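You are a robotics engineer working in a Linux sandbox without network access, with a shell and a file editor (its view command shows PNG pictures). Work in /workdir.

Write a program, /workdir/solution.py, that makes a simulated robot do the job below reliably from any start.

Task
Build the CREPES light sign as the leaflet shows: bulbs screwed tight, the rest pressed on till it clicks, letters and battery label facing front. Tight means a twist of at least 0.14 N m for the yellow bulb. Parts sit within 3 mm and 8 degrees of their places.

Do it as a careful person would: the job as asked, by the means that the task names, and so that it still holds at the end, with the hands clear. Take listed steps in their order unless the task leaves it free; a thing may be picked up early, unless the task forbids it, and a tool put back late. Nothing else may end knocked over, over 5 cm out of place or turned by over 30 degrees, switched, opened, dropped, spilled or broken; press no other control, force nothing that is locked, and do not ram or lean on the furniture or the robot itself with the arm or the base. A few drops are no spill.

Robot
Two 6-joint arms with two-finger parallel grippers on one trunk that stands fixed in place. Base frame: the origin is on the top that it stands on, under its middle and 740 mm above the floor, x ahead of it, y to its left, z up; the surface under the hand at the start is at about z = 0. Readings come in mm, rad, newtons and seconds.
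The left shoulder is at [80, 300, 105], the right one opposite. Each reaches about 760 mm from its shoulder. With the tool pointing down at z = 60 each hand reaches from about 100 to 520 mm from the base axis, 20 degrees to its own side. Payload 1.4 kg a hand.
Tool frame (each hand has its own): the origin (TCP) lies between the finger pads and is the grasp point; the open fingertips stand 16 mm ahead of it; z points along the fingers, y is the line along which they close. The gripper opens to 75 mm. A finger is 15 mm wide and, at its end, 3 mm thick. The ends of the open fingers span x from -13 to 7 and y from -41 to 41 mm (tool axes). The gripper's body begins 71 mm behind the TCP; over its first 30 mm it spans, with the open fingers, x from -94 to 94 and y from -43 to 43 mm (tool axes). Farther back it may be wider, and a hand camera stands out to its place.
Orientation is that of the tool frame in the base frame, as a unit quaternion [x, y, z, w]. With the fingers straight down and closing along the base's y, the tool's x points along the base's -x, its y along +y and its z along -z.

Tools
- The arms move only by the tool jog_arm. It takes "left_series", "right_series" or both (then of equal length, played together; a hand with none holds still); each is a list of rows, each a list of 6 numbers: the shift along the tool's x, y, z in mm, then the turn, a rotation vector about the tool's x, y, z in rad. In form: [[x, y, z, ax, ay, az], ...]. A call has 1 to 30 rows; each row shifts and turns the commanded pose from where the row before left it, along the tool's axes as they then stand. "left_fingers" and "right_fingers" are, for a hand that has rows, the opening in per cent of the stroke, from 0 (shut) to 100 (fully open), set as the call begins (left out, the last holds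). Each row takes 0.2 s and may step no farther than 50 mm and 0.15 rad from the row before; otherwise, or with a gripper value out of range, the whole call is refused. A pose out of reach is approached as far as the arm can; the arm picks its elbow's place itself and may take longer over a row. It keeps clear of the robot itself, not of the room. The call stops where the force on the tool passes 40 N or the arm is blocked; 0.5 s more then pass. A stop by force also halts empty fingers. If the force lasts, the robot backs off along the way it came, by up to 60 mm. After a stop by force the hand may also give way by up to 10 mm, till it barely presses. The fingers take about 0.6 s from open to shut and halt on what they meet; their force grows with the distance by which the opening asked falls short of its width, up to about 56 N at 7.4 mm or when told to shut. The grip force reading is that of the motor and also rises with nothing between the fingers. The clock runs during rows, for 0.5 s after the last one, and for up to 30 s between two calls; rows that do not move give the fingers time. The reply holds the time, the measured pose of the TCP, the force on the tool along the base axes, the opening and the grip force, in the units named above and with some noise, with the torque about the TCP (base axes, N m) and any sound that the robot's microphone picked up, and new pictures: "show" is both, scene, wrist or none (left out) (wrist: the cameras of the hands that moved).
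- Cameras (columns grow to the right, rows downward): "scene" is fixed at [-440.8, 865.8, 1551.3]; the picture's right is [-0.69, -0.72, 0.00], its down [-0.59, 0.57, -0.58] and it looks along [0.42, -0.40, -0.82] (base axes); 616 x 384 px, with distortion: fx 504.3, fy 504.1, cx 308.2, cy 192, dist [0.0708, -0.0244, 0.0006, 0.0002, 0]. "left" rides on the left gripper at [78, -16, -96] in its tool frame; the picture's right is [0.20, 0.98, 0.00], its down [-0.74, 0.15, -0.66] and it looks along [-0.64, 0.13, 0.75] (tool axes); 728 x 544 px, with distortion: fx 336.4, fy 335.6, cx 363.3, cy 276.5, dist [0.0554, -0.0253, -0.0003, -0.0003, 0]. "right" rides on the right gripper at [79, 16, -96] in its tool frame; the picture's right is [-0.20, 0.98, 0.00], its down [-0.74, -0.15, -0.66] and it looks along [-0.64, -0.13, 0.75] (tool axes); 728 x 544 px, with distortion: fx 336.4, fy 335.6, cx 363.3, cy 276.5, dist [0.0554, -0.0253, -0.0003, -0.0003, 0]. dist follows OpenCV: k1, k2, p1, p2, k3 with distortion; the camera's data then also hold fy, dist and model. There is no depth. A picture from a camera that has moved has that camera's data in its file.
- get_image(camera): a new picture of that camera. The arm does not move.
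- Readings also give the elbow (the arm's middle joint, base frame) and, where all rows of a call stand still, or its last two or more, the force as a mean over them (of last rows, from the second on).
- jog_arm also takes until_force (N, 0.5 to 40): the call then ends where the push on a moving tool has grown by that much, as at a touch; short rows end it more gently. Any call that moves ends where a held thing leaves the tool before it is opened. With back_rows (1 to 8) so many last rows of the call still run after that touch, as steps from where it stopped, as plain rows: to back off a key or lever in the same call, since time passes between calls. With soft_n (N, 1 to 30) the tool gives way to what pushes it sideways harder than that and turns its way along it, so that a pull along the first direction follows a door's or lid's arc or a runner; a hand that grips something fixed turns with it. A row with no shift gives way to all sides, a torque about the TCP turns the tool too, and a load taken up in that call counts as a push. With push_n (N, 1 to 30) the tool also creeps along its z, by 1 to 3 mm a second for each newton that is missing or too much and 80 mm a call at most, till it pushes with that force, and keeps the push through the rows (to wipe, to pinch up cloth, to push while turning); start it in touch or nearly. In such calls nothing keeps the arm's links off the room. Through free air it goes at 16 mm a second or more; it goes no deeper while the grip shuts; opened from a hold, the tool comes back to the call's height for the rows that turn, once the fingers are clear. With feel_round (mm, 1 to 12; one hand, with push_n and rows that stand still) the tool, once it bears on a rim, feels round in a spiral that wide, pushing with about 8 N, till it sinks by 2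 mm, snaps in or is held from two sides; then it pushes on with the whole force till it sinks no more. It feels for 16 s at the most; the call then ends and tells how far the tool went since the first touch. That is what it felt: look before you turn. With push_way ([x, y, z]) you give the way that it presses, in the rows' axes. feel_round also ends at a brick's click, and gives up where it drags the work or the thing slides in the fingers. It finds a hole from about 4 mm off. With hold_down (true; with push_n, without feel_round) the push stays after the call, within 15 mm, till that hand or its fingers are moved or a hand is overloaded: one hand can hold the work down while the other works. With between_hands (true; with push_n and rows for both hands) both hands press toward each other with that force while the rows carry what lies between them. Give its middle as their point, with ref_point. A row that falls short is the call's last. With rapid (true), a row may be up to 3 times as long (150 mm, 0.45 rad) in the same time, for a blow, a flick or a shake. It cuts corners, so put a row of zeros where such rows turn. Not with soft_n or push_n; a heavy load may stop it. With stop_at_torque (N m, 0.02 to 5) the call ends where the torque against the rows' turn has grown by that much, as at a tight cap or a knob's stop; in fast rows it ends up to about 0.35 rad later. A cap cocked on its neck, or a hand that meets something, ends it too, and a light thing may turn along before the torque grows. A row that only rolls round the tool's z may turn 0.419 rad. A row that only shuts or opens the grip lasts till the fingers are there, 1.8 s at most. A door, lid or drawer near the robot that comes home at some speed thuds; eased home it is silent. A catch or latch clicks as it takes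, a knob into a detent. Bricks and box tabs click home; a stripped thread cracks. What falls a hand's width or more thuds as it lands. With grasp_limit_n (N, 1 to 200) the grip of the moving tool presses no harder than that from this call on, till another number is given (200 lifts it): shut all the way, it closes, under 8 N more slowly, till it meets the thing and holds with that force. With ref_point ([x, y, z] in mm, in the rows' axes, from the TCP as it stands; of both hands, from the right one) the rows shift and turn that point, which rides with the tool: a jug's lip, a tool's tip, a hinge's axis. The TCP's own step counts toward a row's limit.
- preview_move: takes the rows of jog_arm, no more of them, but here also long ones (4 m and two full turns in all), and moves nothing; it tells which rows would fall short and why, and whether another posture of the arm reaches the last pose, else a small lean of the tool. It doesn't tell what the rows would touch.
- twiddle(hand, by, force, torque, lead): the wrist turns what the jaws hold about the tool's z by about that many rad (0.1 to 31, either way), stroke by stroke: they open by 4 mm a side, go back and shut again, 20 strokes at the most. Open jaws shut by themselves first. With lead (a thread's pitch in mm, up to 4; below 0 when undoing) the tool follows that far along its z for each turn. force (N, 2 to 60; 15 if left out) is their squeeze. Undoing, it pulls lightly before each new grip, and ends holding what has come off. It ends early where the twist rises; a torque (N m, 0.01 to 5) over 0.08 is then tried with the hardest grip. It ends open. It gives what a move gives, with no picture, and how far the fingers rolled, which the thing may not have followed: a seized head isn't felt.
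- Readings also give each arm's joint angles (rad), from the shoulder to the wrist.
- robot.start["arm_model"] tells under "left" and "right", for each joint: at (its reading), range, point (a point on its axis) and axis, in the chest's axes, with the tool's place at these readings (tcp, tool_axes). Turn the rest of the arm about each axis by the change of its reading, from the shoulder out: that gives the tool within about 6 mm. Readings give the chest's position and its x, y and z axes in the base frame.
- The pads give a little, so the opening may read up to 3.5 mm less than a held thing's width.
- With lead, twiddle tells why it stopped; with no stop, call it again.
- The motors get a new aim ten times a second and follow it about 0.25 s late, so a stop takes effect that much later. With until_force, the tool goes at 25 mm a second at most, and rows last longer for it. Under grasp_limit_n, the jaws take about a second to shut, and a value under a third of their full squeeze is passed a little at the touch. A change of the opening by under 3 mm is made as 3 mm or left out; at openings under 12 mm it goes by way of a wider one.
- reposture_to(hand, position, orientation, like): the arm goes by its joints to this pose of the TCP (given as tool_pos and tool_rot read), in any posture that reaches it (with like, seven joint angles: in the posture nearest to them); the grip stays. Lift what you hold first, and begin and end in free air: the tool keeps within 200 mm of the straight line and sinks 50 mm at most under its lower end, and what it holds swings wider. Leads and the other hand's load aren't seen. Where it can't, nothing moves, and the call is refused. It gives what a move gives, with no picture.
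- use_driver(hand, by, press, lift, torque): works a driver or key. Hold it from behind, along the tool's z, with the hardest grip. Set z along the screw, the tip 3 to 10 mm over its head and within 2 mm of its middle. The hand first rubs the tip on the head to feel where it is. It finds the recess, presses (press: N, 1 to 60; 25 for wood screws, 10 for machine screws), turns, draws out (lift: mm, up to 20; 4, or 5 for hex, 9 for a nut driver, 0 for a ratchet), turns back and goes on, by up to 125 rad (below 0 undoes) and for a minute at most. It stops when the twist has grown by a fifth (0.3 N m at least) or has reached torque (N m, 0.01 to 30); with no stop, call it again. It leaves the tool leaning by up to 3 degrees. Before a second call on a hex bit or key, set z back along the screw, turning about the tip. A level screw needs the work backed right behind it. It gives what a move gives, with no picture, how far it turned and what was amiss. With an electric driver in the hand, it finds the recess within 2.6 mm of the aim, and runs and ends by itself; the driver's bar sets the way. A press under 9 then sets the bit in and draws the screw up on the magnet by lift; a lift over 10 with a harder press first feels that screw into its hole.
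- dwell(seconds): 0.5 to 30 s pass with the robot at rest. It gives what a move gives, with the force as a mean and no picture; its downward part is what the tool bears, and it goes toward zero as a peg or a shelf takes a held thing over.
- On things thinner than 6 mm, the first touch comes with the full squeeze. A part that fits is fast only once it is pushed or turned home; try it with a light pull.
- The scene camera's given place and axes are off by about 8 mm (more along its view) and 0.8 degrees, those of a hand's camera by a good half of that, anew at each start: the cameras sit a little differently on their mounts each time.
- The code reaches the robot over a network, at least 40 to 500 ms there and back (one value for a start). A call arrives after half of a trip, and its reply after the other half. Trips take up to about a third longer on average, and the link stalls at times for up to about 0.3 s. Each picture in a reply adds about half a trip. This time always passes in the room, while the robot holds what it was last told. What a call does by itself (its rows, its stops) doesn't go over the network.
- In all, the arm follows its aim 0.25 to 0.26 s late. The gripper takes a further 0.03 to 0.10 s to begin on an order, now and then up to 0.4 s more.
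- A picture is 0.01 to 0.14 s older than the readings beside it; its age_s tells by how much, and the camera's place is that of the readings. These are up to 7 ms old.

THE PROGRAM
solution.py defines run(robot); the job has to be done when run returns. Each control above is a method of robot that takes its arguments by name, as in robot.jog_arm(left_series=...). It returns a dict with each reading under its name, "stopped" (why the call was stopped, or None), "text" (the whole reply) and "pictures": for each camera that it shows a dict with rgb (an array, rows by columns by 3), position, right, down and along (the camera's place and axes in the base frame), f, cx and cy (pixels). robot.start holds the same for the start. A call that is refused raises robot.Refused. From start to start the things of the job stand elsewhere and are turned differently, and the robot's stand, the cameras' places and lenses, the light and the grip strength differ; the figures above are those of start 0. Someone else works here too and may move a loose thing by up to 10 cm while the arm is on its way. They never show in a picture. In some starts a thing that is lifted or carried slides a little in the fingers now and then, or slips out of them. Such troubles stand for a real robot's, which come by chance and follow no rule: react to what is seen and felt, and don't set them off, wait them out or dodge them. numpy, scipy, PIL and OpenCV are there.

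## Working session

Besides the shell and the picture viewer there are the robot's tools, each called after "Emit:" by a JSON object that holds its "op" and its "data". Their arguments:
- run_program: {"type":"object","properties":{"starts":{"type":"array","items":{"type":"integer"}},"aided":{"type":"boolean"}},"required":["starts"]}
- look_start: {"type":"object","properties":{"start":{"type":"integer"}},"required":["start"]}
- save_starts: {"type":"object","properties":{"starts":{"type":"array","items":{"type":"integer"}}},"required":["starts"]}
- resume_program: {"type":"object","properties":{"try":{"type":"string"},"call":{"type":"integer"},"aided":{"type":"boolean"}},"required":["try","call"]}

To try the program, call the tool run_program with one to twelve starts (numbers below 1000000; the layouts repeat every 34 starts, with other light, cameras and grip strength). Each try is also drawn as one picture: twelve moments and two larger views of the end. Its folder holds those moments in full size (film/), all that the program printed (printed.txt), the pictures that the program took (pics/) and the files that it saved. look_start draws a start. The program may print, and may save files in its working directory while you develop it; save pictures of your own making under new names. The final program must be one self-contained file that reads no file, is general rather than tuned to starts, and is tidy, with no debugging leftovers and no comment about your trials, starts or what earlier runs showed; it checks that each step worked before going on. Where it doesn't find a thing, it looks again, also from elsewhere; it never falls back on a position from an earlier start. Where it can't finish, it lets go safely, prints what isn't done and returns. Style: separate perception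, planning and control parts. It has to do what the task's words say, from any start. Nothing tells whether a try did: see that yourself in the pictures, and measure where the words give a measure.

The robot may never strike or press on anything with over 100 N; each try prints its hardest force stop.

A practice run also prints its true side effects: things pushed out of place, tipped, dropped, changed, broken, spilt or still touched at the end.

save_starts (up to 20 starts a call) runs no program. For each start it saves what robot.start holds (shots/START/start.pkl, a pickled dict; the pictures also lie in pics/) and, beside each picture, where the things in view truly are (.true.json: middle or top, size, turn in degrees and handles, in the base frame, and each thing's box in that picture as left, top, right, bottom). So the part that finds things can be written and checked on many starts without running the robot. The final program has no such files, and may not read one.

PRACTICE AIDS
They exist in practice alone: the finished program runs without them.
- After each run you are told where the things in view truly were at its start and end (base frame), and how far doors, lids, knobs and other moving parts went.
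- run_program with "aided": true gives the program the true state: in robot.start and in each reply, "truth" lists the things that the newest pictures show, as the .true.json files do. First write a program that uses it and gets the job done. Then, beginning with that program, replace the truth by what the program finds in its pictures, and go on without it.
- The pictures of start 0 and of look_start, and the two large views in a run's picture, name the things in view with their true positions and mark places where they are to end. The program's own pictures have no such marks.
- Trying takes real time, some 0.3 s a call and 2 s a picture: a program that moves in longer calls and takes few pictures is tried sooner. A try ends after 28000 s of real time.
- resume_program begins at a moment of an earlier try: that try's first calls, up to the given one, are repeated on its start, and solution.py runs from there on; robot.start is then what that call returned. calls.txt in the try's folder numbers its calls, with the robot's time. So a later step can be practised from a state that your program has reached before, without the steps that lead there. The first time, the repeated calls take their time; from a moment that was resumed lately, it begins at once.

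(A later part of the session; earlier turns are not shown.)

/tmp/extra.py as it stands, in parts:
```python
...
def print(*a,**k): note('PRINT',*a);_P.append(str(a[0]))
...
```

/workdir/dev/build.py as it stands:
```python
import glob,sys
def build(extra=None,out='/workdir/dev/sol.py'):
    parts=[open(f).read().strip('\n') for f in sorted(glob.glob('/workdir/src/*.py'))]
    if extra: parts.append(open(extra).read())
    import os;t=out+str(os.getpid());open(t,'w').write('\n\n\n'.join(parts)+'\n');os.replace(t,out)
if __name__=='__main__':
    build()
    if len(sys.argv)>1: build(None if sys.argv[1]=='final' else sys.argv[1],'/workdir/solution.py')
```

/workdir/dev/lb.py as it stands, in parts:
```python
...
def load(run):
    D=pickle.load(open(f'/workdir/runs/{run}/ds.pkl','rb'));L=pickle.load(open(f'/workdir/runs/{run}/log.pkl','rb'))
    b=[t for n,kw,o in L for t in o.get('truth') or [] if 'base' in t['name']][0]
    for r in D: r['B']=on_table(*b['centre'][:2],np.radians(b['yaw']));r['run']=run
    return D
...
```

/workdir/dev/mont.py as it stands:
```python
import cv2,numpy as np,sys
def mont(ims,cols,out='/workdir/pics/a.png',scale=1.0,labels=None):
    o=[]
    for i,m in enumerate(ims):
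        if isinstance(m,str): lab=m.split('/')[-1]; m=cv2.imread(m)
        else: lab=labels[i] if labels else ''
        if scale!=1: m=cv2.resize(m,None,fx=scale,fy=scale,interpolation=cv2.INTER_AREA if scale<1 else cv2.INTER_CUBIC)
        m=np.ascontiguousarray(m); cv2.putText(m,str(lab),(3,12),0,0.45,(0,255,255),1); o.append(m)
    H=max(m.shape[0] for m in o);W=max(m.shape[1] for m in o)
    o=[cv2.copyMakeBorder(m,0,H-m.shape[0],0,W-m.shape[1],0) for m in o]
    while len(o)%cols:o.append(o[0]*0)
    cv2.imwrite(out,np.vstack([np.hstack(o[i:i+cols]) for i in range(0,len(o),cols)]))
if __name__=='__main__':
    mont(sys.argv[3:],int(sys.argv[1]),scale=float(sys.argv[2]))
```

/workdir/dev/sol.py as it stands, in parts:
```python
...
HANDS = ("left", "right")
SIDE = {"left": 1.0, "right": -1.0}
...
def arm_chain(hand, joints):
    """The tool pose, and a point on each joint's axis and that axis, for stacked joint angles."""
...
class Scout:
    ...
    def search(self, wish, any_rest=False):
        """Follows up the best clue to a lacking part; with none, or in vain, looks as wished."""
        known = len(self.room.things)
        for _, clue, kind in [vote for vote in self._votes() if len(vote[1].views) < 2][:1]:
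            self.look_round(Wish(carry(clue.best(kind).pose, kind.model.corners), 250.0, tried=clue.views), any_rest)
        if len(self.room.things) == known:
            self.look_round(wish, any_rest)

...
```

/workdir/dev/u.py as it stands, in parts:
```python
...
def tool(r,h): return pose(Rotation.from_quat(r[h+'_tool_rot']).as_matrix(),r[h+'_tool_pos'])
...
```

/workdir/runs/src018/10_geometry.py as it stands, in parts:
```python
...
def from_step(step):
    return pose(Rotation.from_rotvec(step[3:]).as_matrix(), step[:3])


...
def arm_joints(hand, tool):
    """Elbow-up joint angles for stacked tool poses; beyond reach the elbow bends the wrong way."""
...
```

```bash
cd /workdir; for s in 140 141 142 143 144 145 147 149 151 153 155; do echo "== $s"; grep -E "LET FALL|PRINT|RESCUE|DONE|FAILED|FALLEN|FORCE" runs/019_start$s/notes.txt | grep -v "let fall\|Not done" | cut -c1-165 | sed 's/  */ /g' | head -32; done
```

```text
== 140
41 183s LET FALL C [343. 71. 113.] tilt 0 low 70 on base [-213. -68. 0.]
45 223s FALLEN C [362. 149. 32.] tilt 68 low 4 ASKEW was C [363. 149. 30.] tilt 68 low 3 ASKEW TRUE [371.0, 140.0, 31.0] yaw 10.0 tilt 68
58 280s DONE letter 1 (C)
71 320s LET FALL R [223. -37. 100.] tilt 1 low 57 ASKEW on E
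75 357s FALLEN R [280. -74. 25.] tilt 90 low 2 was R [280. -71. 27.] tilt 99 low 1 ASKEW TRUE [285.0, -82.0, 24.0] yaw 176.0 tilt 93
105 463s DONE letter 2 (R)
112 498s LET FALL E [ 316. -118. 96.] tilt 94 low 84 on base [-28. -90. 0.]
117 514s FALLEN E [ 278. -127. 13.] tilt 94 low 1 was E [ 278. -129. 13.] tilt 94 low 1 TRUE [278.0, -136.0, 13.0] yaw -147.0 tilt 94
140 618s DONE letter 3 (E)
147 652s LET FALL P [182. 142. 108.] tilt 94 low 96 on S
153 671s FALLEN P [149. 119. 31.] tilt 76 low 6 ASKEW was P [147. 120. 13.] tilt 94 low 1 TRUE [159.0, 115.0, 26.0] yaw 104.0 tilt 75
176 756s DONE letter 4 (P)
182 782s LET FALL E [224. 151. 65.] tilt 94 low 53 on S
187 823s FALLEN E [233. 138. 21.] tilt 94 low 1 ASKEW was E [234. 138. 21.] tilt 94 low 1 ASKEW TRUE [243.0, 132.0, 21.0] yaw -176.0 tilt 94
190 866s FORCE [5.1, -1.8, 19.2] drag
196 908s FALLEN False was E [477. -11. 78.] tilt 8 low 32 ASKEW TRUE [457.0, -119.0, 106.0] yaw -90.0 tilt 0
200 952s FALLEN E [236. 141. 16.] tilt 94 low 4 was E [236. 141. 13.] tilt 94 low 1 TRUE [246.0, 132.0, 13.0] yaw -170.0 tilt 94
221 1034s DONE letter 5 (E)
235 1083s LET FALL S [ 510. -401. 107.] tilt 0 low 64 on battery
238 1094s FALLEN S [ 477. -377. 43.] tilt 0 low 0 was S [ 477. -376. 43.] tilt 0 low 0 TRUE [472.0, -387.0, 43.0] yaw -95.0 tilt 0
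258 1174s DONE letter 6 (S)
== 141
37 181s LET FALL C [293. 115. 124.] tilt 94 low 112 on base [-146. -78. 0.]
41 220s FALLEN C [255. 133. 13.] tilt 94 low 2 was C [255. 133. 16.] tilt 94 low 4 ASKEW TRUE [262.0, 135.0, 13.0] yaw -137.0 tilt 94
74 346s DONE letter 1 (C)
87 394s LET FALL R [411. 310. 120.] tilt 1 low 77 ASKEW on S
91 430s FALLEN R [460. 318. 30.] tilt 91 low 15 ASKEW was R [460. 319. 30.] tilt 91 low 15 ASKEW TRUE [469.0, 311.0, 30.0] yaw 103.0 tilt 90
119 530s DONE letter 2 (R)
125 569s LET FALL E [562. 431. 108.] tilt 1 low 65 on P
129 611s FALLEN E [657. 437. 13.] tilt 94 low 1 was E [658. 435. 13.] tilt 94 low 1 TRUE [665.0, 429.0, 13.0] yaw 111.0 tilt 94
159 727s DONE letter 3 (E)
167 765s LET FALL P [304. 43. 126.] tilt 94 low 114 on base [-69. -79. 0.]
170 775s FALLEN P [212. 114. 13.] tilt 94 low 2 was P [211. 113. 13.] tilt 94 low 2 TRUE [221.0, 113.0, 13.0] yaw 146.0 tilt 94
193 866s DONE letter 4 (P)
214 949s LET FALL E [ 291. -196. 109.] tilt 0 low 66 on knob
217 982s FALLEN E [ 250. -125. 25.] tilt 90 low 1 was E [ 250. -125. 25.] tilt 90 low 0 TRUE [251.0, -126.0, 24.0] yaw 117.0 tilt 92
243 1076s DONE letter 5 (E)
257 1133s LET FALL S [ 321. -227. 111.] tilt 0 low 68 on base [207. -75. 0.]
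262 1180s FALLEN S [ 265. -179. 24.] tilt 104 low 5 ASKEW was S [ 267. -179. 25.] tilt 104 low 5 ASKEW TRUE [268.0, -180.0, 25.0] yaw 46.0 tilt 103
262 1180s RESCUE S [ 265. -179. 24.] top 58 l/40>[362. 282. 16.] cpu 31.0
296 1313s DONE letter 6 (S)
== 142
32 161s LET FALL C [216. -5. 98.] tilt 94 low 86 on base [-147. 113. 0.]
38 180s FALLEN C [231. 18. 43.] tilt 0 low 0 was C [231. 17. 43.] tilt 0 low 0 TRUE [231.0, 22.0, 43.0] yaw -52.0 tilt 0
51 236s DONE letter 1 (C)
59 273s LET FALL R [517. 193. 89.] tilt 1 low 45 on P
64 290s FALLEN R [499. 296. 13.] tilt 94 low 2 was R [502. 298. 13.] tilt 94 low 2 TRUE [496.0, 305.0, 13.0] yaw 49.0 tilt 94
86 375s DONE letter 2 (R)
95 428s LET FALL E [509. 204. 80.] tilt 95 low 68 ASKEW on P
99 439s FALLEN E [500. 242. 13.] tilt 94 low 1 was E [498. 241. 13.] tilt 94 low 1 TRUE [493.0, 248.0, 13.0] yaw 109.0 tilt 94
130 581s DONE letter 3 (E)
153 645s DONE letter 4 (P)
159 688s LET FALL E [ 262. -190. 101.] tilt 94 low 88 on base [-103. -90. 0.]
164 728s FALLEN E [ 267. -194. 39.] tilt 51 low 0 ASKEW was E [ 267. -195. 38.] tilt 51 low -1 ASKEW TRUE [269.0, -186.0, 39.0] yaw -153.0 tilt 50
186 813s DONE letter 5 (E)
201 864s LET FALL S [ 568. -436. 142.] tilt 0 low 99 on battery
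204 877s FALLEN S [ 531. -316. 13.] tilt 94 low 2 was S [ 534. -320. 13.] tilt 94 low 2 TRUE [535.0, -308.0, 13.0] yaw 22.0 tilt 94
206 917s FORCE [-3.9, -4.2, 19.4] drag
268 1097s PRINT letter 6 (S): the S did not click home
300 1172s DONE letter 6 (S)
== 143
47 196s LET FALL C [361. 92. 132.] tilt 1 low 89 on base [-44. -83. 0.]
52 239s FALLEN C [338. 142. 25.] tilt 76 low -0 ASKEW was C [338. 142. 25.] tilt 76 low 1 ASKEW TRUE [337.0, 148.0, 25.0] yaw -158.0 tilt 76
76 328s DONE letter 1 (C)
90 386s LET FALL R [355. 155. 142.] tilt 0 low 99 on S
94 423s FALLEN R [427. 159. 23.] tilt 94 low -1 ASKEW was R [425. 158. 24.] tilt 94 low -0 ASKEW TRUE [425.0, 167.0, 25.0] yaw 98.0 tilt 94
94 423s RESCUE R [427. 159. 23.] top 47 l/53>[351. 342. 25.] cpu 14.4
96 458s PRINT letter 2 (R): the R does not lie as was thought
110 513s FALLEN R [427. 150. 13.] tilt 94 low 1 was R [428. 149. 13.] tilt 94 low 1 TRUE [426.0, 159.0, 13.0] yaw 108.0 tilt 94
139 617s DONE letter 2 (R)
144 665s LET FALL E [624. 462. 103.] tilt 0 low 60 on P
147 705s FALLEN E [636. 542. 13.] tilt 94 low 1 was E [635. 543. 13.] tilt 94 low 1 TRUE [625.0, 554.0, 13.0] yaw 160.0 tilt 94
175 827s DONE letter 3 (E)
184 864s LET FALL P [435. 463. 88.] tilt 1 low 45 ASKEW on S
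187 906s FALLEN P [427. 456. 75.] tilt 5 low 30 ASKEW was P [429. 456. 73.] tilt 4 low 29 ASKEW TRUE [419.0, 463.0, 74.0] yaw 113.0 tilt 4
204 980s DONE letter 4 (P)
210 1014s LET FALL E [451. 462. 72.] tilt 94 low 60 on S
214 1046s FALLEN E [465. 451. 24.] tilt 93 low -2 ASKEW was E [463. 451. 23.] tilt 93 low -3 ASKEW TRUE [456.0, 458.0, 26.0] yaw 179.0 tilt 94
214 1046s RESCUE E [465. 451. 24.] top 48 l/44>[351. 342. 25.] cpu 9.8
246 1164s DONE letter 5 (E)
268 1227s DONE letter 6 (S)
== 144
35 170s LET FALL C [485. 382. 87.] tilt 94 low 74 on R
40 207s FALLEN C [472. 418. 25.] tilt 90 low 1 was C [472. 418. 25.] tilt 90 low 0 TRUE [476.0, 410.0, 24.0] yaw -166.0 tilt 92
67 300s DONE letter 1 (C)
80 342s LET FALL R [359. 415. 91.] tilt 0 low 48 on S
83 375s FALLEN R [428. 452. 13.] tilt 94 low 2 was R [429. 452. 13.] tilt 94 low 2 TRUE [433.0, 447.0, 13.0] yaw -67.0 tilt 94
110 471s DONE letter 2 (R)
125 537s LET FALL E [244. 6. 155.] tilt 0 low 112 on base [ 54. -108. 0.]
129 550s FALLEN E [243. -2. 43.] tilt 0 low 0 was E [243. -2. 43.] tilt 0 low 0 TRUE [243.0, 1.0, 44.0] yaw -171.0 tilt 0
143 611s DONE letter 3 (E)
163 680s LET FALL P [275. -44. 123.] tilt 1 low 80 on base [103. -81. 0.]
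171 763s FALLEN P [192. -38. 13.] tilt 94 low 1 was P [191. -44. 18.] tilt 95 low 3 ASKEW TRUE [192.0, -38.0, 13.0] yaw -89.0 tilt 94
204 871s DONE letter 4 (P)
221 946s LET FALL E [437. 287. 136.] tilt 1 low 92 ASKEW on base [-211. 94. 0.]
225 989s FALLEN False was E [692. 617. 56.] tilt 170 low 10 ASKEW TRUE [526.0, 256.0, 24.0] yaw -25.0 tilt 92
229 1032s FALLEN E [524. 257. 25.] tilt 90 low 1 was E [524. 258. 25.] tilt 90 low 0 TRUE [526.0, 256.0, 24.0] yaw -25.0 tilt 92
229 1032s RESCUE E [524. 257. 25.] top 47 l/30>[178. -42. 25.] cpu 9.3
261 1145s DONE letter 5 (E)
267 1177s LET FALL S [243. 214. 106.] tilt 94 low 93 ASKEW on base [-148. -108. 0.]
271 1220s FALLEN S [241. 223. 30.] tilt 71 low 0 ASKEW was S [240. 222. 30.] tilt 72 low 1 ASKEW TRUE [243.0, 222.0, 30.0] yaw 66.0 tilt 71
293 1303s DONE letter 6 (S)
== 145
39 189s LET FALL C [ 510. -121. 78.] tilt 1 low 34 ASKEW on knob
44 205s FALLEN C [ 570. -151. 13.] tilt 94 low 1 was C [ 570. -151. 13.] tilt 94 low 1 TRUE [569.0, -157.0, 13.0] yaw 55.0 tilt 94
77 317s DONE letter 1 (C)
97 390s LET FALL R [210. -1. 128.] tilt 1 low 85 ASKEW on base [ 92. 104. 0.]
101 426s FALLEN R [210. -4. 44.] tilt 0 low 0 was R [210. -5. 44.] tilt 0 low 0 TRUE [211.0, -7.0, 44.0] yaw 149.0 tilt 0
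115 483s DONE letter 2 (R)
128 532s LET FALL E [229. 368. 137.] tilt 0 low 94 on E
131 566s FALLEN E [313. 426. 13.] tilt 94 low 1 was E [313. 428. 13.] tilt 94 low 1 TRUE [320.0, 418.0, 13.0] yaw 97.0 tilt 94
152 664s DONE letter 3 (E)
165 718s LET FALL P [273. 439. 104.] tilt 94 low 91 on E
170 760s FALLEN P [260. 453. 32.] tilt 120 low 5 ASKEW was P [261. 453. 33.] tilt 121 low 5 ASKEW TRUE [266.0, 444.0, 31.0] yaw -135.0 tilt 121
199 858s DONE letter 4 (P)
205 890s LET FALL E [419. 307. 62.] tilt 94 low 50 on S
209 904s FALLEN E [390. 296. 25.] tilt 90 low 0 was E [390. 294. 25.] tilt 90 low 0 TRUE [393.0, 285.0, 24.0] yaw -75.0 tilt 92
239 1011s DONE letter 5 (E)
251 1051s LET FALL S [243. 212. 116.] tilt 0 low 73 on base [ 58. -108. 0.]
256 1072s FALLEN S [243. 211. 43.] tilt 0 low 0 was S [246. 215. 43.] tilt 0 low 0 TRUE [248.0, 206.0, 43.0] yaw -125.0 tilt 0
270 1132s DONE letter 6 (S)
== 147
65 273s LET FALL C [321. 123. 130.] tilt 1 low 87 on base [-44. -83. 0.]
68 311s FALLEN C [244. 147. 13.] tilt 94 low 2 was C [245. 147. 13.] tilt 94 low 2 TRUE [245.0, 144.0, 13.0] yaw 46.0 tilt 94
102 435s DONE letter 1 (C)
115 474s LET FALL R [190. -23. 138.] tilt 0 low 95 on P
119 514s FALLEN R [110. -14. 27.] tilt 94 low 5 ASKEW was R [111. -15. 26.] tilt 94 low 4 ASKEW TRUE [107.0, -14.0, 23.0] yaw -66.0 tilt 94
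149 625s DONE letter 2 (R)
157 667s LET FALL E [426. 339. 98.] tilt 94 low 85 ASKEW on E
161 704s FALLEN E [416. 340. 25.] tilt 111 low 2 ASKEW was E [415. 340. 24.] tilt 111 low 1 ASKEW TRUE [416.0, 332.0, 26.0] yaw -58.0 tilt 111
166 748s PRINT letter 3 (E): a move was cut short: stopped in row 28 (left hand): the force on the tool passed its limit at 45 N (the readings are from after the sto
177 771s FALLEN E [315. 349. 25.] tilt 90 low 0 was E [315. 349. 25.] tilt 90 low 0 TRUE [319.0, 342.0, 24.0] yaw 38.0 tilt 92
198 864s DONE letter 3 (E)
205 900s LET FALL P [ 238. -150. 79.] tilt 95 low 67 on battery
209 935s FALLEN P [ 237. -238. 25.] tilt 90 low 0 was P [ 237. -238. 25.] tilt 90 low 0 TRUE [228.0, -239.0, 24.0] yaw 100.0 tilt 92
237 1030s DONE letter 4 (P)
243 1070s LET FALL E [333. 236. 85.] tilt 94 low 73 on base [-152. -76. 0.]
247 1108s FALLEN E [279. 222. 43.] tilt 0 low 0 was E [280. 223. 43.] tilt 0 low 0 TRUE [281.0, 221.0, 44.0] yaw 150.0 tilt 0
269 1188s DONE letter 5 (E)
276 1210s LET FALL S [336. -92. 143.] tilt 0 low 100 on base [181. -71. 0.]
280 1225s FALLEN S [278. -19. 13.] tilt 94 low 2 was S [276. -19. 13.] tilt 94 low 2 TRUE [271.0, -23.0, 13.0] yaw 77.0 tilt 94
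284 1269s PRINT letter 6 (S): the S slipped out of the fingers
289 1285s FALLEN S [249. 95. 25.] tilt 90 low 0 was S [249. 96. 25.] tilt 90 low 0 TRUE [247.0, 93.0, 23.0] yaw 119.0 tilt 93
== 149
26 141s PRINT battery: the battery is not where it was
59 268s DONE letter 1 (C)
62 280s FORCE [-1.5, 6.0, 13.2] correct
65 288s LET FALL R [266. 233. 57.] tilt 94 low 45 on P
69 326s FALLEN R [255. 247. 25.] tilt 95 low 3 ASKEW was R [256. 248. 26.] tilt 95 low 4 ASKEW TRUE [252.0, 253.0, 25.0] yaw 160.0 tilt 96
69 326s RESCUE R [255. 247. 25.] top 54 None cpu 6.9
71 364s PRINT letter 2 (R): the P has turned out to be the S
71 364s RESCUE R [255. 247. 25.] top 54 None cpu 5.9
73 384s FORCE [1.9, 7.4, 21.7] drag
78 420s FALLEN R [257. 240. 22.] tilt 96 low 2 ASKEW was R [257. 240. 22.] tilt 96 low 2 ASKEW TRUE [252.0, 243.0, 21.0] yaw 147.0 tilt 96
115 541s DONE letter 2 (R)
121 588s LET FALL E [271. 184. 66.] tilt 94 low 54 on S
125 626s FALLEN E [259. 210. 31.] tilt 78 low 2 ASKEW was E [259. 210. 29.] tilt 78 low -1 ASKEW TRUE [256.0, 215.0, 30.0] yaw -5.0 tilt 77
147 728s DONE letter 3 (E)
148 742s PRINT letter 4 (P): the P is not where it was
154 778s PRINT letter 4 (P): the P is not where it was
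160 814s PRINT letter 4 (P): the P is not where it was
166 848s PRINT letter 4 (P): the P is not where it was
174 888s FORCE [-5.5, 8.3, 11.0] correct
186 922s LET FALL P [ 327. -145. 147.] tilt 1 low 104 ASKEW on base [135. -75. 0.]
193 998s FALLEN P [275. -98. 13.] tilt 94 low 1 was P [276. -97. 13.] tilt 94 low 1 TRUE [283.0, 190.0, 13.0] yaw 165.0 tilt 94
266 1201s PRINT letter 4 (P): the P did not click home
331 1351s PRINT letter 4 (P): the P did not click home
== 151
36 187s LET FALL C [469. 226. 60.] tilt 94 low 47 ASKEW on S
41 254s FALLEN C [501. 217. 20.] tilt 96 low -1 ASKEW was C [501. 219. 20.] tilt 96 low -1 ASKEW TRUE [501.0, 218.0, 23.0] yaw -123.0 tilt 97
51 360s FALLEN C [501. 218. 22.] tilt 96 low 0 ASKEW was C [498. 219. 16.] tilt 96 low -5 ASKEW TRUE [501.0, 218.0, 23.0] yaw -123.0 tilt 97
51 360s RESCUE C [501. 218. 22.] top 46 l/57>[ 340. -120. 0.] cpu 7.1
52 396s PRINT letter 1 (C): the C does not lie as was thought
74 514s RESCUE C [501. 218. 21.] top 45 l/57>[400. 380. 0.] cpu 9.7
82 554s FAILED letter 1 (C)
88 582s LET FALL R [414. 95. 130.] tilt 94 low 118 on base [198. -96. 0.]
91 594s FALLEN R [425. 85. 13.] tilt 94 low 1 was R [429. 86. 13.] tilt 94 low 1 TRUE [434.0, 85.0, 13.0] yaw -5.0 tilt 94
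114 688s DONE letter 2 (R)
120 736s LET FALL E [375. 377. 124.] tilt 95 low 111 on C
123 747s FALLEN E [318. 341. 13.] tilt 94 low 2 was E [318. 340. 13.] tilt 94 low 2 TRUE [325.0, 336.0, 13.0] yaw 148.0 tilt 94
156 902s DONE letter 3 (E)
172 948s DONE letter 1 (C)
187 996s LET FALL P [335. 364. 127.] tilt 0 low 84 on E
190 1034s FALLEN P [236. 377. 13.] tilt 94 low 2 was P [236. 381. 13.] tilt 94 low 2 TRUE [244.0, 375.0, 13.0] yaw -176.0 tilt 94
222 1159s DONE letter 4 (P)
227 1190s LET FALL E [457. 192. 98.] tilt 94 low 86 on S
231 1230s FALLEN E [465. 211. 34.] tilt 58 low 1 ASKEW was E [463. 211. 34.] tilt 57 low 0 ASKEW TRUE [467.0, 205.0, 37.0] yaw -148.0 tilt 57
232 1266s PRINT letter 5 (E): the E has turned out to be the S
236 1291s PRINT letter 5 (E): the S is not where it was
240 1336s FALLEN False was S [688. 508. 53.] tilt 155 low 11 ASKEW TRUE [494.0, 172.0, 13.0] yaw 71.0 tilt 94
== 153
47 205s LET FALL C [ 232. -337. 120.] tilt 1 low 77 ASKEW on battery
50 242s FALLEN C [ 260. -270. 13.] tilt 94 low 1 was C [ 263. -273. 14.] tilt 94 low 1 ASKEW TRUE [262.0, -276.0, 13.0] yaw 142.0 tilt 94
81 363s DONE letter 1 (C)
94 419s LET FALL R [309. 231. 112.] tilt 0 low 69 on S
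99 469s FALLEN R [432. 232. 13.] tilt 94 low 1 was R [431. 239. 13.] tilt 94 low 1 TRUE [439.0, 228.0, 13.0] yaw 149.0 tilt 94
122 556s DONE letter 2 (R)
129 589s LET FALL E [501. 343. 95.] tilt 94 low 83 ASKEW on E
134 657s FALLEN E [492. 361. 25.] tilt 95 low 4 ASKEW was E [491. 358. 13.] tilt 94 low 1 TRUE [498.0, 351.0, 23.0] yaw 178.0 tilt 95
138 699s PRINT letter 3 (E): the E slipped out of the fingers
142 713s FALLEN E [396. 101. 13.] tilt 94 low 1 was E [397. 102. 13.] tilt 94 low 1 TRUE [399.0, 94.0, 13.0] yaw 92.0 tilt 94
147 765s FALLEN E [503. 356. 21.] tilt 99 low -5 ASKEW was E [502. 358. 25.] tilt 90 low 3 TRUE [507.0, 348.0, 24.0] yaw -75.0 tilt 92
169 860s PRINT letter 3 (E): the E slipped out of the fingers
174 904s FALLEN E [416. -23. 25.] tilt 90 low 3 was E [421. -12. 24.] tilt 91 low -3 ASKEW TRUE [418.0, -29.0, 24.0] yaw 168.0 tilt 92
174 904s RESCUE E [503. 356. 21.] top 53 l/39>[451. 442. 25.] cpu 11.2
197 1001s PRINT letter 3 (E): a move was cut short: something is in the way
217 1042s DONE letter 3 (E)
224 1067s LET FALL P [421. 4. 116.] tilt 1 low 73 ASKEW on E
228 1102s FALLEN P [422. 5. 43.] tilt 0 low 0 was P [420. 29. 85.] tilt 7 low 40 ASKEW TRUE [427.0, 1.0, 44.0] yaw -24.0 tilt 0
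241 1163s DONE letter 4 (P)
241 1163s RESCUE E [416. -23. 25.] top 49 r/30>[369. 38. 25.] cpu 2.5
257 1209s LET FALL E [262. 175. 131.] tilt 0 low 88 on S
262 1255s FALLEN E [352. 165. 13.] tilt 94 low 2 was E [351. 171. 13.] tilt 94 low 2 TRUE [358.0, 161.0, 13.0] yaw -38.0 tilt 94
283 1337s DONE letter 5 (E)
== 155
47 220s LET FALL C [421. 161. 95.] tilt 94 low 83 on battery
52 233s FALLEN C [289. 231. 13.] tilt 94 low 1 was C [290. 232. 13.] tilt 94 low 1 TRUE [298.0, 224.0, 13.0] yaw 19.0 tilt 94
54 269s FORCE [-3.3, -4.4, 17.7] drag
82 336s DONE letter 1 (C)
84 350s PRINT letter 2 (R): the R has turned out to be the P
96 401s LET FALL R [ 288. -121. 147.] tilt 1 low 103 ASKEW on base [156. 92. 0.]
100 437s FALLEN R [ 447. -117. 20.] tilt 110 low 1 ASKEW was R [ 448. -121. 15.] tilt 112 low -5 ASKEW TRUE [445.0, -132.0, 24.0] yaw -38.0 tilt 109
133 551s DONE letter 2 (R)
139 596s LET FALL E [117. 80. 107.] tilt 93 low 94 ASKEW on base [-51. -68. 0.]
142 633s FALLEN E [45. 71. 25.] tilt 90 low 3 was E [38. 64. 26.] tilt 102 low -3 ASKEW TRUE [50.0, 70.0, 24.0] yaw -67.0 tilt 92
149 683s PRINT letter 3 (E): the E slipped out of the fingers
152 694s FALLEN E [345. 416. 25.] tilt 90 low 1 was E [343. 414. 25.] tilt 90 low 0 TRUE [359.0, 409.0, 24.0] yaw -66.0 tilt 92
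177 784s DONE letter 3 (E)
192 828s LET FALL P [292. 222. 153.] tilt 0 low 110 on base [-191. 100. 0.]
195 841s FALLEN P [294. 224. 44.] tilt 0 low 0 was P [292. 224. 43.] tilt 0 low 0 TRUE [301.0, 216.0, 44.0] yaw -34.0 tilt 0
209 897s DONE letter 4 (P)
209 897s RESCUE E [45. 71. 25.] top 49 None cpu 2.8
209 897s PRINT letter 5 (E): no way was found to bring the E to its place
213 935s FALLEN E [48. 69. 25.] tilt 90 low 2 was E [41. 70. 27.] tilt 83 low -1 ASKEW TRUE [50.0, 70.0, 24.0] yaw -67.0 tilt 92
213 935s RESCUE E [48. 69. 25.] top 50 None cpu 2.1
213 935s PRINT letter 5 (E): no way was found to bring the E to its place
213 935s RESCUE E [48. 69. 25.] top 50 None cpu 2.2
213 935s PRINT letter 5 (E): no way was found to bring the E to its place
213 935s RESCUE E [48. 69. 25.] top 50 None cpu 2.1
213 935s PRINT letter 5 (E): no way was found to bring the E to its place
218 1010s FALLEN E [42. 67. 23.] tilt 92 low 1 ASKEW was E [46. 70. 25.] tilt 90 low 3 TRUE [50.0, 70.0, 24.0] yaw -67.0 tilt 92
218 1010s RESCUE E [42. 67. 23.] top 51 None cpu 2.2
218 1010s PRINT letter 5 (E): no way was found to bring the E to its place
218 1010s RESCUE E [42. 67. 23.] top 51 None cpu 2.3
218 1010s PRINT letter 5 (E): no way was found to bring the E to its place
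218 1010s RESCUE E [42. 67. 23.] top 51 None cpu 2.0
218 1010s PRINT letter 5 (E): no way was found to bring the E to its place
```

```bash
cd /workdir/dev; python3 - <<'E'
from u import *
L=pickle.load(open('/workdir/runs/019_start146/log.pkl','rb'))
for i in list(range(14,28))+[60,159]:
    n,kw,o=L[i];h='left' if 'left_series' in kw else 'right'
    if h=='left': continue
    T=tool(o,h);print(i,len(kw[h+'_series']),'read',np.array(o[h+'_joint angles']).round(2),'ik',arm_joints(h,T).round(2),T[:3,3].round(),T[:3,2].round(2))
for i in (21,22,23):print(i,[l for l in L[i][2]['text'].split('\n') if 'reach' in l])
aim=tool(L[0][2],'right')
for i in range(1,23):
    n,kw,o=L[i]
    if 'right_series' not in kw: continue
    for k,row in enumerate(kw['right_series']):
        aim=aim@from_step(np.array(row,float))
        if i>=20: print(i,k,arm_joints('right',aim).round(2),aim[:3,3].round())
    if o['stopped'] or any('out of reach' in k for k in o): aim=tool(o,'right')
E
sed -n 95,163p ../src/10_geometry.py; cat ../src/67_views.py
```

```text
14 16 read [ 0.75 -0.05  0.    0.95  1.4   1.7  -0.32] ik [ 0.75 -0.05  0.95  1.4   1.69 -0.32] [ 310. -114.  379.] [ 0.63  0.42 -0.66]
15 15 read [ 0.95 -0.28  0.    1.58  0.92  1.01  1.09] ik [ 0.95 -0.28  1.58  0.93  1.01  1.09] [140.  21. 350.] [-0.04  0.86 -0.51]
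16 16 read [-0.5  -0.34  0.    1.19  1.45  1.56  1.  ] ik [-0.5  -0.34  1.19  1.45  1.56  0.99] [ 288. -381.  384.] [ 0.66 -0.35 -0.66]
20 21 read [-0.26 -0.09  0.    0.53 -0.86  1.3   0.93] ik [-0.26 -0.09  0.53 -0.85  1.3   0.94] [  62. -219.  831.] [-0.31  0.36  0.88]
21 20 read [-0.55 -0.06  0.    0.52 -1.39  1.44  1.23] ik [ 2.61 -0.2   0.34  0.79  1.72 -1.93] [ -11. -182.  766.] [-0.61  0.53  0.59]
22 30 read [-2.02 -0.04  0.    0.04 -1.54  1.52  1.99] ik [ 1.12 -0.1   0.57  1.07  1.62 -1.15] [232. -59. 601.] [0.48 0.88 0.03]
23 15 read [-2.03 -0.04  0.    0.04 -1.52  1.52  1.99] ik [ 1.11 -0.09  0.56  1.06  1.62 -1.15] [233. -60. 605.] [0.49 0.87 0.04]
24 14 read [-2.04 -0.06  0.    0.03 -1.52  1.52  2.  ] ik [ 1.1  -0.09  0.58  1.05  1.62 -1.14] [238. -54. 599.] [0.49 0.87 0.02]
25 22 read [-2.03 -0.08  0.    0.03 -1.52  1.52  2.05] ik [ 1.11 -0.08  0.6   1.04  1.62 -1.1 ] [240. -43. 590.] [0.49 0.87 0.  ]
26 15 read [-2.02 -0.11  0.    0.07 -1.55  1.51  2.05] ik [ 1.12 -0.06  0.58  1.05  1.64 -1.09] [242. -39. 587.] [ 0.49  0.87 -0.01]
27 15 read [-2.04 -0.1   0.    0.05 -1.54  1.51  2.05] ik [ 1.1  -0.06  0.59  1.05  1.63 -1.09] [246. -41. 587.] [ 0.5   0.86 -0.01]
60 18 read [-2.23 -0.18  0.    0.04 -1.54  1.52  2.05] ik [ 0.92 -0.01  0.67  1.01  1.62 -1.09] [314. -48. 556.] [ 0.65  0.76 -0.1 ]
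159 11 read [-2.58 -0.23  0.    0.03 -1.53  1.31  2.06] ik [ 0.56  0.03  0.72  0.99  1.83 -1.09] [ 414. -172.  533.] [ 0.94  0.29 -0.16]
21 ["right hand out of reach, approached as far as the arm can: row 7 (row 7: the arm can't take that pose from this posture; short by 32.0 mm and 0.14 rad)"]
22 ['right hand out of reach, approached as far as the arm can: row 16 (row 16: joint 3, 4 at its end (1 is at the shoulder); short by 24.0 mm and 0.105 rad)']
23 ['right hand out of reach, approached as far as the arm can: row 1 (row 1: joint 3, 4 at its end (1 is at the shoulder); short by 15.0 mm and 0.035 rad)']
20 0 [-0.5  -0.31  1.11  1.45  1.57  1.  ] [ 294. -386.  399.]
20 1 [-0.5  -0.2   0.91  1.44  1.57  1.  ] [ 313. -397.  438.]
20 2 [-0.5  -0.09  0.68  1.43  1.57  1.  ] [ 331. -407.  478.]
20 3 [-0.5  -0.01  0.52  1.37  1.57  1.  ] [ 346. -414.  515.]
20 4 [-0.49 -0.01  0.52  1.24  1.55  1.  ] [ 356. -414.  546.]
20 5 [-0.49 -0.02  0.52  1.11  1.54  1.  ] [ 361. -412.  579.]
20 6 [-0.48 -0.02  0.52  0.98  1.53  1.01] [ 363. -408.  612.]
20 7 [-0.47 -0.03  0.52  0.84  1.52  1.01] [ 360. -402.  645.]
20 8 [-0.47 -0.03  0.52  0.71  1.51  1.01] [ 354. -394.  677.]
20 9 [-0.46 -0.03  0.52  0.58  1.5   1.01] [ 344. -385.  707.]
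20 10 [-0.45 -0.04  0.52  0.45  1.48  1.01] [ 330. -373.  736.]
20 11 [-0.44 -0.04  0.52  0.31  1.47  1.01] [ 312. -360.  763.]
20 12 [-0.43 -0.04  0.52  0.18  1.46  1.01] [ 291. -346.  786.]
20 13 [-0.42 -0.05  0.52  0.05  1.45  1.01] [ 268. -331.  806.]
20 14 [-0.42 -0.05  0.52 -0.08  1.43  1.01] [ 242. -315.  822.]
20 15 [-0.4  -0.05  0.52 -0.22  1.42  1.01] [ 214. -298.  834.]
20 16 [-0.39 -0.06  0.52 -0.35  1.4   1.01] [ 185. -282.  842.]
20 17 [-0.38 -0.06  0.52 -0.48  1.39  1.01] [ 155. -266.  846.]
20 18 [-0.36 -0.07  0.52 -0.61  1.37  1.  ] [ 124. -250.  845.]
20 19 [-0.34 -0.08  0.53 -0.74  1.34  0.99] [  94. -234.  840.]
20 20 [-0.29 -0.09  0.54 -0.87  1.31  0.96] [  65. -220.  830.]
21 0 [-0.16 -0.11  0.58 -0.99  1.22  0.86] [  37. -207.  817.]
21 1 [ 1.55 -0.3   0.63  0.23  1.03 -1.1 ] [  10. -194.  799.]
21 2 [ 2.55 -0.13  0.24  0.77  1.66 -1.92] [ -13. -183.  778.]
21 3 [ 2.65 -0.17  0.33  0.85  1.73 -1.99] [ -34. -174.  754.]
21 4 [ 2.65 -0.19  0.36  0.87  1.74 -1.99] [ -36. -173.  747.]
21 5 [ 2.1  -0.25  0.45  0.71  1.31 -1.62] [ -10. -181.  765.]
21 6 [-0.17 -0.13  0.67 -1.27  1.15  1.  ] [  17. -190.  781.]
21 7 [-0.25 -0.12  0.69 -1.2   1.21  1.09] [  47. -199.  793.]
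21 8 [-0.27 -0.12  0.73 -1.12  1.22  1.13] [  78. -207.  801.]
21 9 [-0.27 -0.12  0.77 -1.03  1.22  1.16] [ 110. -215.  806.]
21 10 [-0.27 -0.12  0.81 -0.94  1.22  1.19] [ 142. -223.  807.]
21 11 [-0.26 -0.12  0.85 -0.86  1.21  1.22] [ 175. -230.  805.]
21 12 [-0.26 -0.13  0.89 -0.77  1.2   1.24] [ 207. -236.  799.]
21 13 [-0.25 -0.13  0.94 -0.69  1.19  1.27] [ 239. -241.  789.]
21 14 [-0.24 -0.13  0.98 -0.6   1.18  1.29] [ 270. -246.  776.]
21 15 [-0.23 -0.14  1.02 -0.52  1.17  1.32] [ 299. -249.  760.]
21 16 [-0.22 -0.14  1.07 -0.43  1.16  1.34] [ 327. -252.  741.]
21 17 [-0.21 -0.15  1.11 -0.35  1.15  1.36] [ 353. -253.  719.]
21 18 [-0.2  -0.15  1.15 -0.26  1.14  1.39] [ 376. -253.  695.]
21 19 [-0.19 -0.15  1.2  -0.18  1.12  1.41] [ 397. -253.  669.]
22 0 [ 2.56 -0.2   0.35  0.78  1.72 -1.93] [  -5. -179.  766.]
22 1 [ 2.43 -0.21  0.37  0.77  1.72 -1.93] [  12. -171.  765.]
22 2 [ 2.29 -0.22  0.39  0.76  1.72 -1.93] [  29. -166.  765.]
22 3 [ 2.16 -0.24  0.42  0.75  1.72 -1.93] [  47. -163.  764.]
22 4 [ 2.03 -0.25  0.44  0.74  1.72 -1.93] [  65. -163.  764.]
22 5 [ 1.9  -0.26  0.46  0.73  1.72 -1.93] [  83. -165.  763.]
22 6 [ 1.77 -0.27  0.49  0.71  1.72 -1.93] [ 101. -169.  763.]
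22 7 [ 1.64 -0.28  0.51  0.7   1.72 -1.93] [ 118. -175.  762.]
22 8 [ 1.53 -0.27  0.52  0.73  1.71 -1.86] [ 131. -162.  751.]
22 9 [ 1.46 -0.23  0.52  0.8   1.7  -1.73] [ 143. -132.  729.]
22 10 [ 1.39 -0.19  0.52  0.86  1.69 -1.61] [ 159. -108.  705.]
22 11 [ 1.32 -0.16  0.52  0.92  1.67 -1.49] [176. -89. 681.]
22 12 [ 1.26 -0.13  0.52  0.97  1.66 -1.38] [194. -74. 657.]
22 13 [ 1.2  -0.1   0.52  1.03  1.65 -1.28] [212. -63. 632.]
22 14 [ 1.14 -0.07  0.52  1.08  1.64 -1.17] [229. -56. 608.]
22 15 [ 1.08 -0.04  0.52  1.13  1.63 -1.07] [246. -52. 584.]
22 16 [ 1.03 -0.01  0.52  1.18  1.62 -0.98] [262. -51. 560.]
22 17 [ 0.97  0.02  0.52  1.22  1.61 -0.88] [277. -52. 538.]
22 18 [ 0.92  0.04  0.52  1.27  1.6  -0.79] [291. -56. 516.]
22 19 [ 0.87  0.07  0.52  1.32  1.59 -0.7 ] [303. -61. 495.]
22 20 [ 0.82  0.09  0.52  1.36  1.58 -0.61] [314. -68. 475.]
22 21 [ 0.77  0.12  0.52  1.4   1.57 -0.53] [324. -76. 456.]
22 22 [ 0.75  0.12  0.62  1.41  1.57 -0.5 ] [332. -75. 425.]
22 23 [ 0.75  0.11  0.77  1.4   1.57 -0.5 ] [335. -71. 383.]
22 24 [ 0.75  0.1   0.92  1.39  1.57 -0.5 ] [335. -72. 341.]
22 25 [ 0.75  0.1   1.07  1.38  1.57 -0.5 ] [330. -77. 299.]
22 26 [ 0.75  0.09  1.22  1.37  1.57 -0.5 ] [320. -85. 257.]
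22 27 [ 0.75  0.08  1.37  1.36  1.57 -0.5 ] [307. -97. 218.]
22 28 [ 0.75  0.07  1.43  1.35  1.57 -0.5 ] [ 301. -103.  203.]
22 29 [ 0.75  0.07  1.43  1.35  1.57 -0.5 ] [ 301. -103.  203.]
def wrap(angle):
    return (angle + np.pi) % (2 * np.pi) - np.pi


def swing(source, target):
    """The smallest rotation that takes one direction to another."""
    axis = np.cross(unit(source), unit(target))
    angle = np.arctan2(np.linalg.norm(axis), unit(source) @ unit(target))
    return Rotation.from_rotvec(unit(axis) * angle).as_matrix()


def arm_chain(hand, joints):
    """The tool pose, and a point on each joint's axis and that axis, for stacked joint angles."""
    side = SIDE[hand]
    q = np.moveaxis(np.asarray(joints, float), -1, 0)
    yaw = turn(2, -side * q[0])
    foot = np.broadcast_to(ARM_FOOT * [1, side, 1], yaw.shape[:-1])
    shoulder = foot + SHOULDER_OFFSET * yaw[..., 0]
    elbow = shoulder + UPPER_ARM * (yaw @ turn(1, q[1]))[..., 2]
    knuckle = elbow + FOREARM * (yaw @ turn(1, q[1] + q[2] - FOREARM_BEND))[..., 2]
    pitched = yaw @ turn(1, q[1] + q[2] + q[3])
    wrist = knuckle + WRIST_LINK * pitched[..., 2]
    tool = pitched @ turn(0, -side * (q[4] - np.pi / 2)) @ turn(2, -side * q[5])
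    points = np.stack([foot, shoulder, elbow, knuckle, wrist, wrist], -2)
    axes = np.stack([-side * yaw[..., 2], yaw[..., 1], yaw[..., 1], yaw[..., 1],
                     -side * pitched[..., 0], -side * tool[..., 2]], -2)
    return pose(tool, wrist + tool @ WRIST_TO_TCP), points, axes


def arm_pose(hand, joints):
    return arm_chain(hand, joints)[0]


def arm_joints(hand, tool):
    """Elbow-up joint angles for stacked tool poses; beyond reach the elbow bends the wrong way."""
    side = SIDE[hand]
    rotation = tool[..., :3, :3]
    wrist = tool[..., :3, 3] - rotation @ WRIST_TO_TCP - ARM_FOOT * [1, side, 1]
    yaw = np.arctan2(wrist[..., 1], wrist[..., 0])
    local = turn(2, -yaw) @ rotation
    sway = -np.arcsin(np.clip(local[..., 1, 2], -1, 1))
    pitch = np.arctan2(local[..., 0, 2], local[..., 2, 2])
    roll = np.arctan2(local[..., 1, 0], local[..., 1, 1])
    out = np.hypot(wrist[..., 0], wrist[..., 1]) - SHOULDER_OFFSET - WRIST_LINK * np.sin(pitch)
    high = wrist[..., 2] - WRIST_LINK * np.cos(pitch)
    cosine = (out ** 2 + high ** 2 - UPPER_ARM ** 2 - FOREARM ** 2) / (2 * UPPER_ARM * FOREARM)
    bend = np.arccos(np.clip(cosine, -1, 1)) - np.clip(cosine - 1, 0, 1)
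    lift = np.arctan2(out, high) - np.arctan2(FOREARM * np.sin(bend), UPPER_ARM + FOREARM * np.cos(bend))
    elbow = bend + FOREARM_BEND
    return np.stack([-side * yaw, lift, elbow, wrap(pitch - lift - elbow), np.pi / 2 - side * sway, -side * roll], -1)


def foot_distance(points):
    """How far points lie, along the table, from the nearer arm's foot."""
    return np.linalg.norm(points[..., None, :2] - ARM_FOOT[:2] * [[1, 1], [1, -1]], axis=-1).min(-1)


def body_gap(hand, joints):
    """How far (mm) a hand stays from where the robot would halt it, to keep clear of its own foot and post."""
    tool, points, _ = arm_chain(hand, joints)
    offset = carry(tool, [-25.0, 0.0, -75.0]) - ARM_FOOT * [1, SIDE[hand], 0]
    foot = np.hypot(norm(offset[..., :2], axis=-1), np.maximum(offset[..., 2] - 80.0, 0.0))
    post = np.minimum(norm(points[..., 3:5, :2], axis=-1).min(-1), norm(tool[..., :2, 3], axis=-1))
    return np.minimum(foot - 175.0, post - 105.0)


def joint_room(joints, low=JOINT_LOW, high=JOINT_HIGH):
    """How far (rad) stacked joint angles stay from their limits."""
    return np.minimum(joints - low, high - joints).min(-1)
# ----------------------------------------------------------------------------------------------
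# Planning: where to look from
# ----------------------------------------------------------------------------------------------

VIEW_LOW, VIEW_HIGH = np.array([-1.4, -0.35, 0.6, 0.4, 0.6, -1.95]), np.array([1.3, 1.1, 2.4, 1.48, 2.54, 1.95])


@dataclass
class Wish:
    """Points to be seen from about a distance, the way they face, how much each is still wanted, and views had."""
    points: np.ndarray
    distance: float
    facing: np.ndarray = field(default_factory=UP.copy)
    weights: np.ndarray = 1.0
    tried: list = field(default_factory=list)

    def quality(self, cameras):
        """How well (0 to 1) each camera would show each point in the part of its picture above the fingers."""
        seen = carry(inverse(cameras), self.points)
        across, down = np.moveaxis(seen[..., :2] / np.maximum(seen[..., 2:], 1.0), -1, 0)
        framed = ramp(np.abs(across), 1.0, 0.85) * ramp(down, -0.76, -0.64) * ramp(down - 0.35 * np.abs(across), -0.1, -0.2)
        length = np.linalg.norm(seen, axis=-1)
        square_on = (cameras[:, None, :3, 3] - self.points) @ self.facing / length
        near = ramp(length / self.distance, 2.4, 1.0) * ramp(length / self.distance, 0.4, 0.75)
        return framed * near * ramp(square_on, 0.15 + 0.2 * self.facing[2], 0.85)


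class ViewFinder:
    """A stock of poses of one hand in which its camera looks down on the table."""

    def __init__(self, hand, mount, random):
        joints = random.uniform(VIEW_LOW, VIEW_HIGH, (24000, 6))
        tools = arm_pose(hand, joints)
        gaze = (tools @ mount)[:, 2, :3] @ unit([0.0, -0.42, 1.0])
        usable = (gaze < -0.5) & (tools[:, 2, 3] > 70) & (SIDE[hand] * tools[:, 1, 3] > -130)
        self.hand, self.joints, self.tools, self.cameras = hand, joints[usable], tools[usable], tools[usable] @ mount

    def ranked(self, reach, now, wish):
        """(merit, hand, joint readings) of the best free views."""
        ends = np.stack([self.tools[:, :3, 3], self.cameras[:, :3, 3]], 1)
        options = np.flatnonzero(reach.terrain.clearance(ends) > 20.0)[:1500000 // len(wish.points)]
        quality = wish.quality(self.cameras[options]) * wish.weights
        discount = 1 - 0.07 * np.abs(self.joints[options] - now).max(1)
        for hand, joints in wish.tried:
            if hand == self.hand:
                discount *= ramp(np.linalg.norm(self.joints[options] - joints, axis=1), 0.2, 1.2)
        best = np.argsort(-quality.sum(1) * discount)[:200]
        options, quality, discount = options[best], quality[best], discount[best]
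        for share in (0.1, 0.2, 0.35):
            between = wish.points + share * (self.cameras[options, None, :3, 3] - wish.points)
            quality *= np.where(reach.terrain.heights[map_cells(between)][..., 0] < between[..., 2] + 10.0, 1.0, 0.6)
        tools = self.tools[options]
        joints = reach.joints(tools)
        merits = quality.sum(1) * discount * (reach.room(tools) > 0.02) * (reach.clearance(tools, STROKE) > 14.0)
        return [(merits[k], self.hand, joints[k]) for k in np.argsort(-merits)[:6] if merits[k] > 0]
```

```bash
cd /workdir; grep -n "def " src/75_eyes.py; python3 - <<'E'
import re
s=open('/workdir/src/75_eyes.py').read()
for n in ('likeliest_letter','find_nearby','surroundings','measure','find_fallen'):
    m=re.search(r'    def %s\(.*?(?=\n    def |\n    @|\Z)'%n,s,re.S);print(m.group(0))
E
cd dev; python3 - <<'E'
from u import *
import glob
for d in sorted(glob.glob('/workdir/runs/01[4-9]_start*')):
    try: L=pickle.load(open(d+'/log.pkl','rb'))
    except Exception: continue
    worst=0;out=1e9;top=0;q3=9
    for n,kw,o in L:
        for h in HANDS:
            q=np.delete(o[h+'_joint angles'],2);T,P,_=arm_chain(h,q);worst=max(worst,np.abs(q-arm_joints(h,tool(o,h))).max())
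            out=min(out,(P[4]-P[0])[:2]@[np.cos(q[0]),-SIDE[h]*np.sin(q[0])]);top=max(top,T[2,3]);q3=min(q3,q[3])
    if worst>.1 or out<70 or top>560: print(d[-12:],'%.2f out %.0f top %.0f q3 %.2f'%(worst,out,top,q3))
E
```

```text
29:    def middle(self):
33:    def bottom(self):
37:    def top(self):
41:    def upright(self):
51:    def is_about(self, thing):
55:    def vote(self, kind):
58:    def best(self, kind):
62:def nearest_rest(kind, frame):
73:def lies_askew(kind, frame):
78:def bedded(kind, frame):
86:def is_borne(kind, frame, others):
95:    def __init__(self, rig, kinds):
101:    def find_mount(self, arm):
113:    def picture(self, arm, wait=False):
128:    def placed(self, picture):
133:    def measure(self, picture, model, guess, spread, reaches, others=(), start=np.eye(4)):
141:    def measure_base(self, picture, others):
149:    def measure_resting(self, picture, kind, guess, slack, reaches, others=()):
159:    def measure_held(self, picture, model, guess, shifts, turns, reaches, others):
169:    def find_nearby(self, picture, kind, guess, others=()):
178:    def find_on_seat(self, picture, kind, seat, place):
187:    def find_held(self, picture, kind, gripped, others):
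189:        def fitted(step, shifts, turns, reaches):
203:    def confirms(self, picture, thing):
207:    def empty_above(self, picture, things):
224:    def learn(self, picture, fit, expected=None):
229:    def largest_blue(picture):
234:    def search_base(self, picture, standing=()):
254:    def _ends_agree(self, picture, fit):
267:    def surroundings(self, things):
272:    def outline(picture, things):
279:    def search_parts(self, picture, known, rests, fallen=()):
303:    def tumbled_fits(self, picture, kind, place, known):
314:    def _identify_fallen(self, picture, kind, place, known):
320:    def find_fallen(self, pictures, thing, known):
342:    def _identify(self, picture, overhead, rests):
359:    def _stands_alone(picture, kind, frame):
370:    def likeliest_letter(self, picture, kind, frame):
379:    def read_label(self, picture, frame):
    def likeliest_letter(self, picture, kind, frame):
        """Which letter a close picture shows at a pose, given what it was taken for."""
        middle = carry(frame, kind.model.middle)
        overhead = Overhead(picture, RED, picture.hidden, middle, 110.0, 2.5)
        rest = shift(*-middle[:2], 0) @ frame
        gains = {other.name: overhead.best(other.model, other.skin, rest, [0.0]).gain + 120.0 * (other is kind)
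                 for other in self.kinds.values() if other.colour == RED}
        return self.kinds[max(gains, key=gains.get)]

    def find_nearby(self, picture, kind, guess, others=()):
        """Fits a resting part that may be a finger's width from the guess; returns the fit and its pose."""
        near = [(model, at) for model, at in others if norm((at - guess)[:3, 3]) < 150 + norm(model.high)]
        tries = [self.measure_resting(picture, kind, guess, 6.0, [20, 14, 9, 6, 3, 2], near)]
        if tries[0][0].support < 0.7:
            tries += [self.measure_resting(picture, kind, shift(x, y, 0) @ guess, 5.0, [14, 9, 6, 3, 2], near)
                      for x, y in ((10, 0), (-10, 0), (0, 10), (0, -10))]
        return max(tries, key=lambda found: found[0].support * min(found[0].count, 40))

    def surroundings(self, things):
        """(model, pose) of the base and of some parts."""
        return [(self.base, self.calibration.base)] + [(thing.kind.model, thing.pose) for thing in things]

    def measure(self, picture, model, guess, spread, reaches, others=(), start=np.eye(4)):
        """Fits a model that stands in the room; others are (model, pose) that may hide it; start is a first step."""
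        into = inverse(picture.camera)
        lever = adjoint(inverse(guess) @ picture.tool)
        spread = spread + lever @ self.calibration.doubt(picture.arm.hand, picture.joints) @ lever.T
        blockers = [(other, into @ at) for other, at in others]
        return fit_model(model, picture, into @ guess, spread, reaches, blockers, into @ guess @ start)

    def find_fallen(self, pictures, thing, known):
        """The pose of a fallen part that agrees best with some pictures, a plain rest if in doubt; None if none does."""
        kind, near = thing.kind, self.surroundings(other for other in known if norm(other.middle - thing.middle) < 160.0)
        guesses = [thing.pose]
        for picture in pictures:
            overhead = Overhead(picture, kind.colour, self.outline(picture, known), thing.middle, 110.0, 2.5)
            guesses += [overhead.best(kind.model, kind.skin, rest, kind.yaws(rest)).pose for rest in kind.rests]
            guesses += [frame for _, frame in self.tumbled_fits(picture, kind, thing.middle, known)]
        best, best_score = None, 0.0
        for frame in guesses:
            fits = []
            for picture in pictures + pictures[::-1]:
                fit, seen = self.measure_resting(picture, kind, frame, 1.5 if fits else 4.0, [6, 4, 3, 2], near)
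                frame = bedded(kind, seen if lies_askew(kind, frame) else at_height(seen, frame))
                fits.append(fit)
            fits, askew = fits[len(pictures):], lies_askew(kind, frame)
            support = sum(fit.support * fit.shown for fit in fits) / max(sum(fit.shown for fit in fits), 1)
            score = sum(fit.merit for fit in fits) * (0.8 if askew else 1.0) * (1.0 if is_borne(kind, frame, near) else 0.4)
            if score > best_score and support > kind.least_support + (0.22 if askew and kind.colour == PALE else 0.03):
                best, best_score = frame, score
        return best

/016_start34 0.01 out 77 top 844 q3 -0.92
019_start146 3.16 out -223 top 831 q3 -1.55
```

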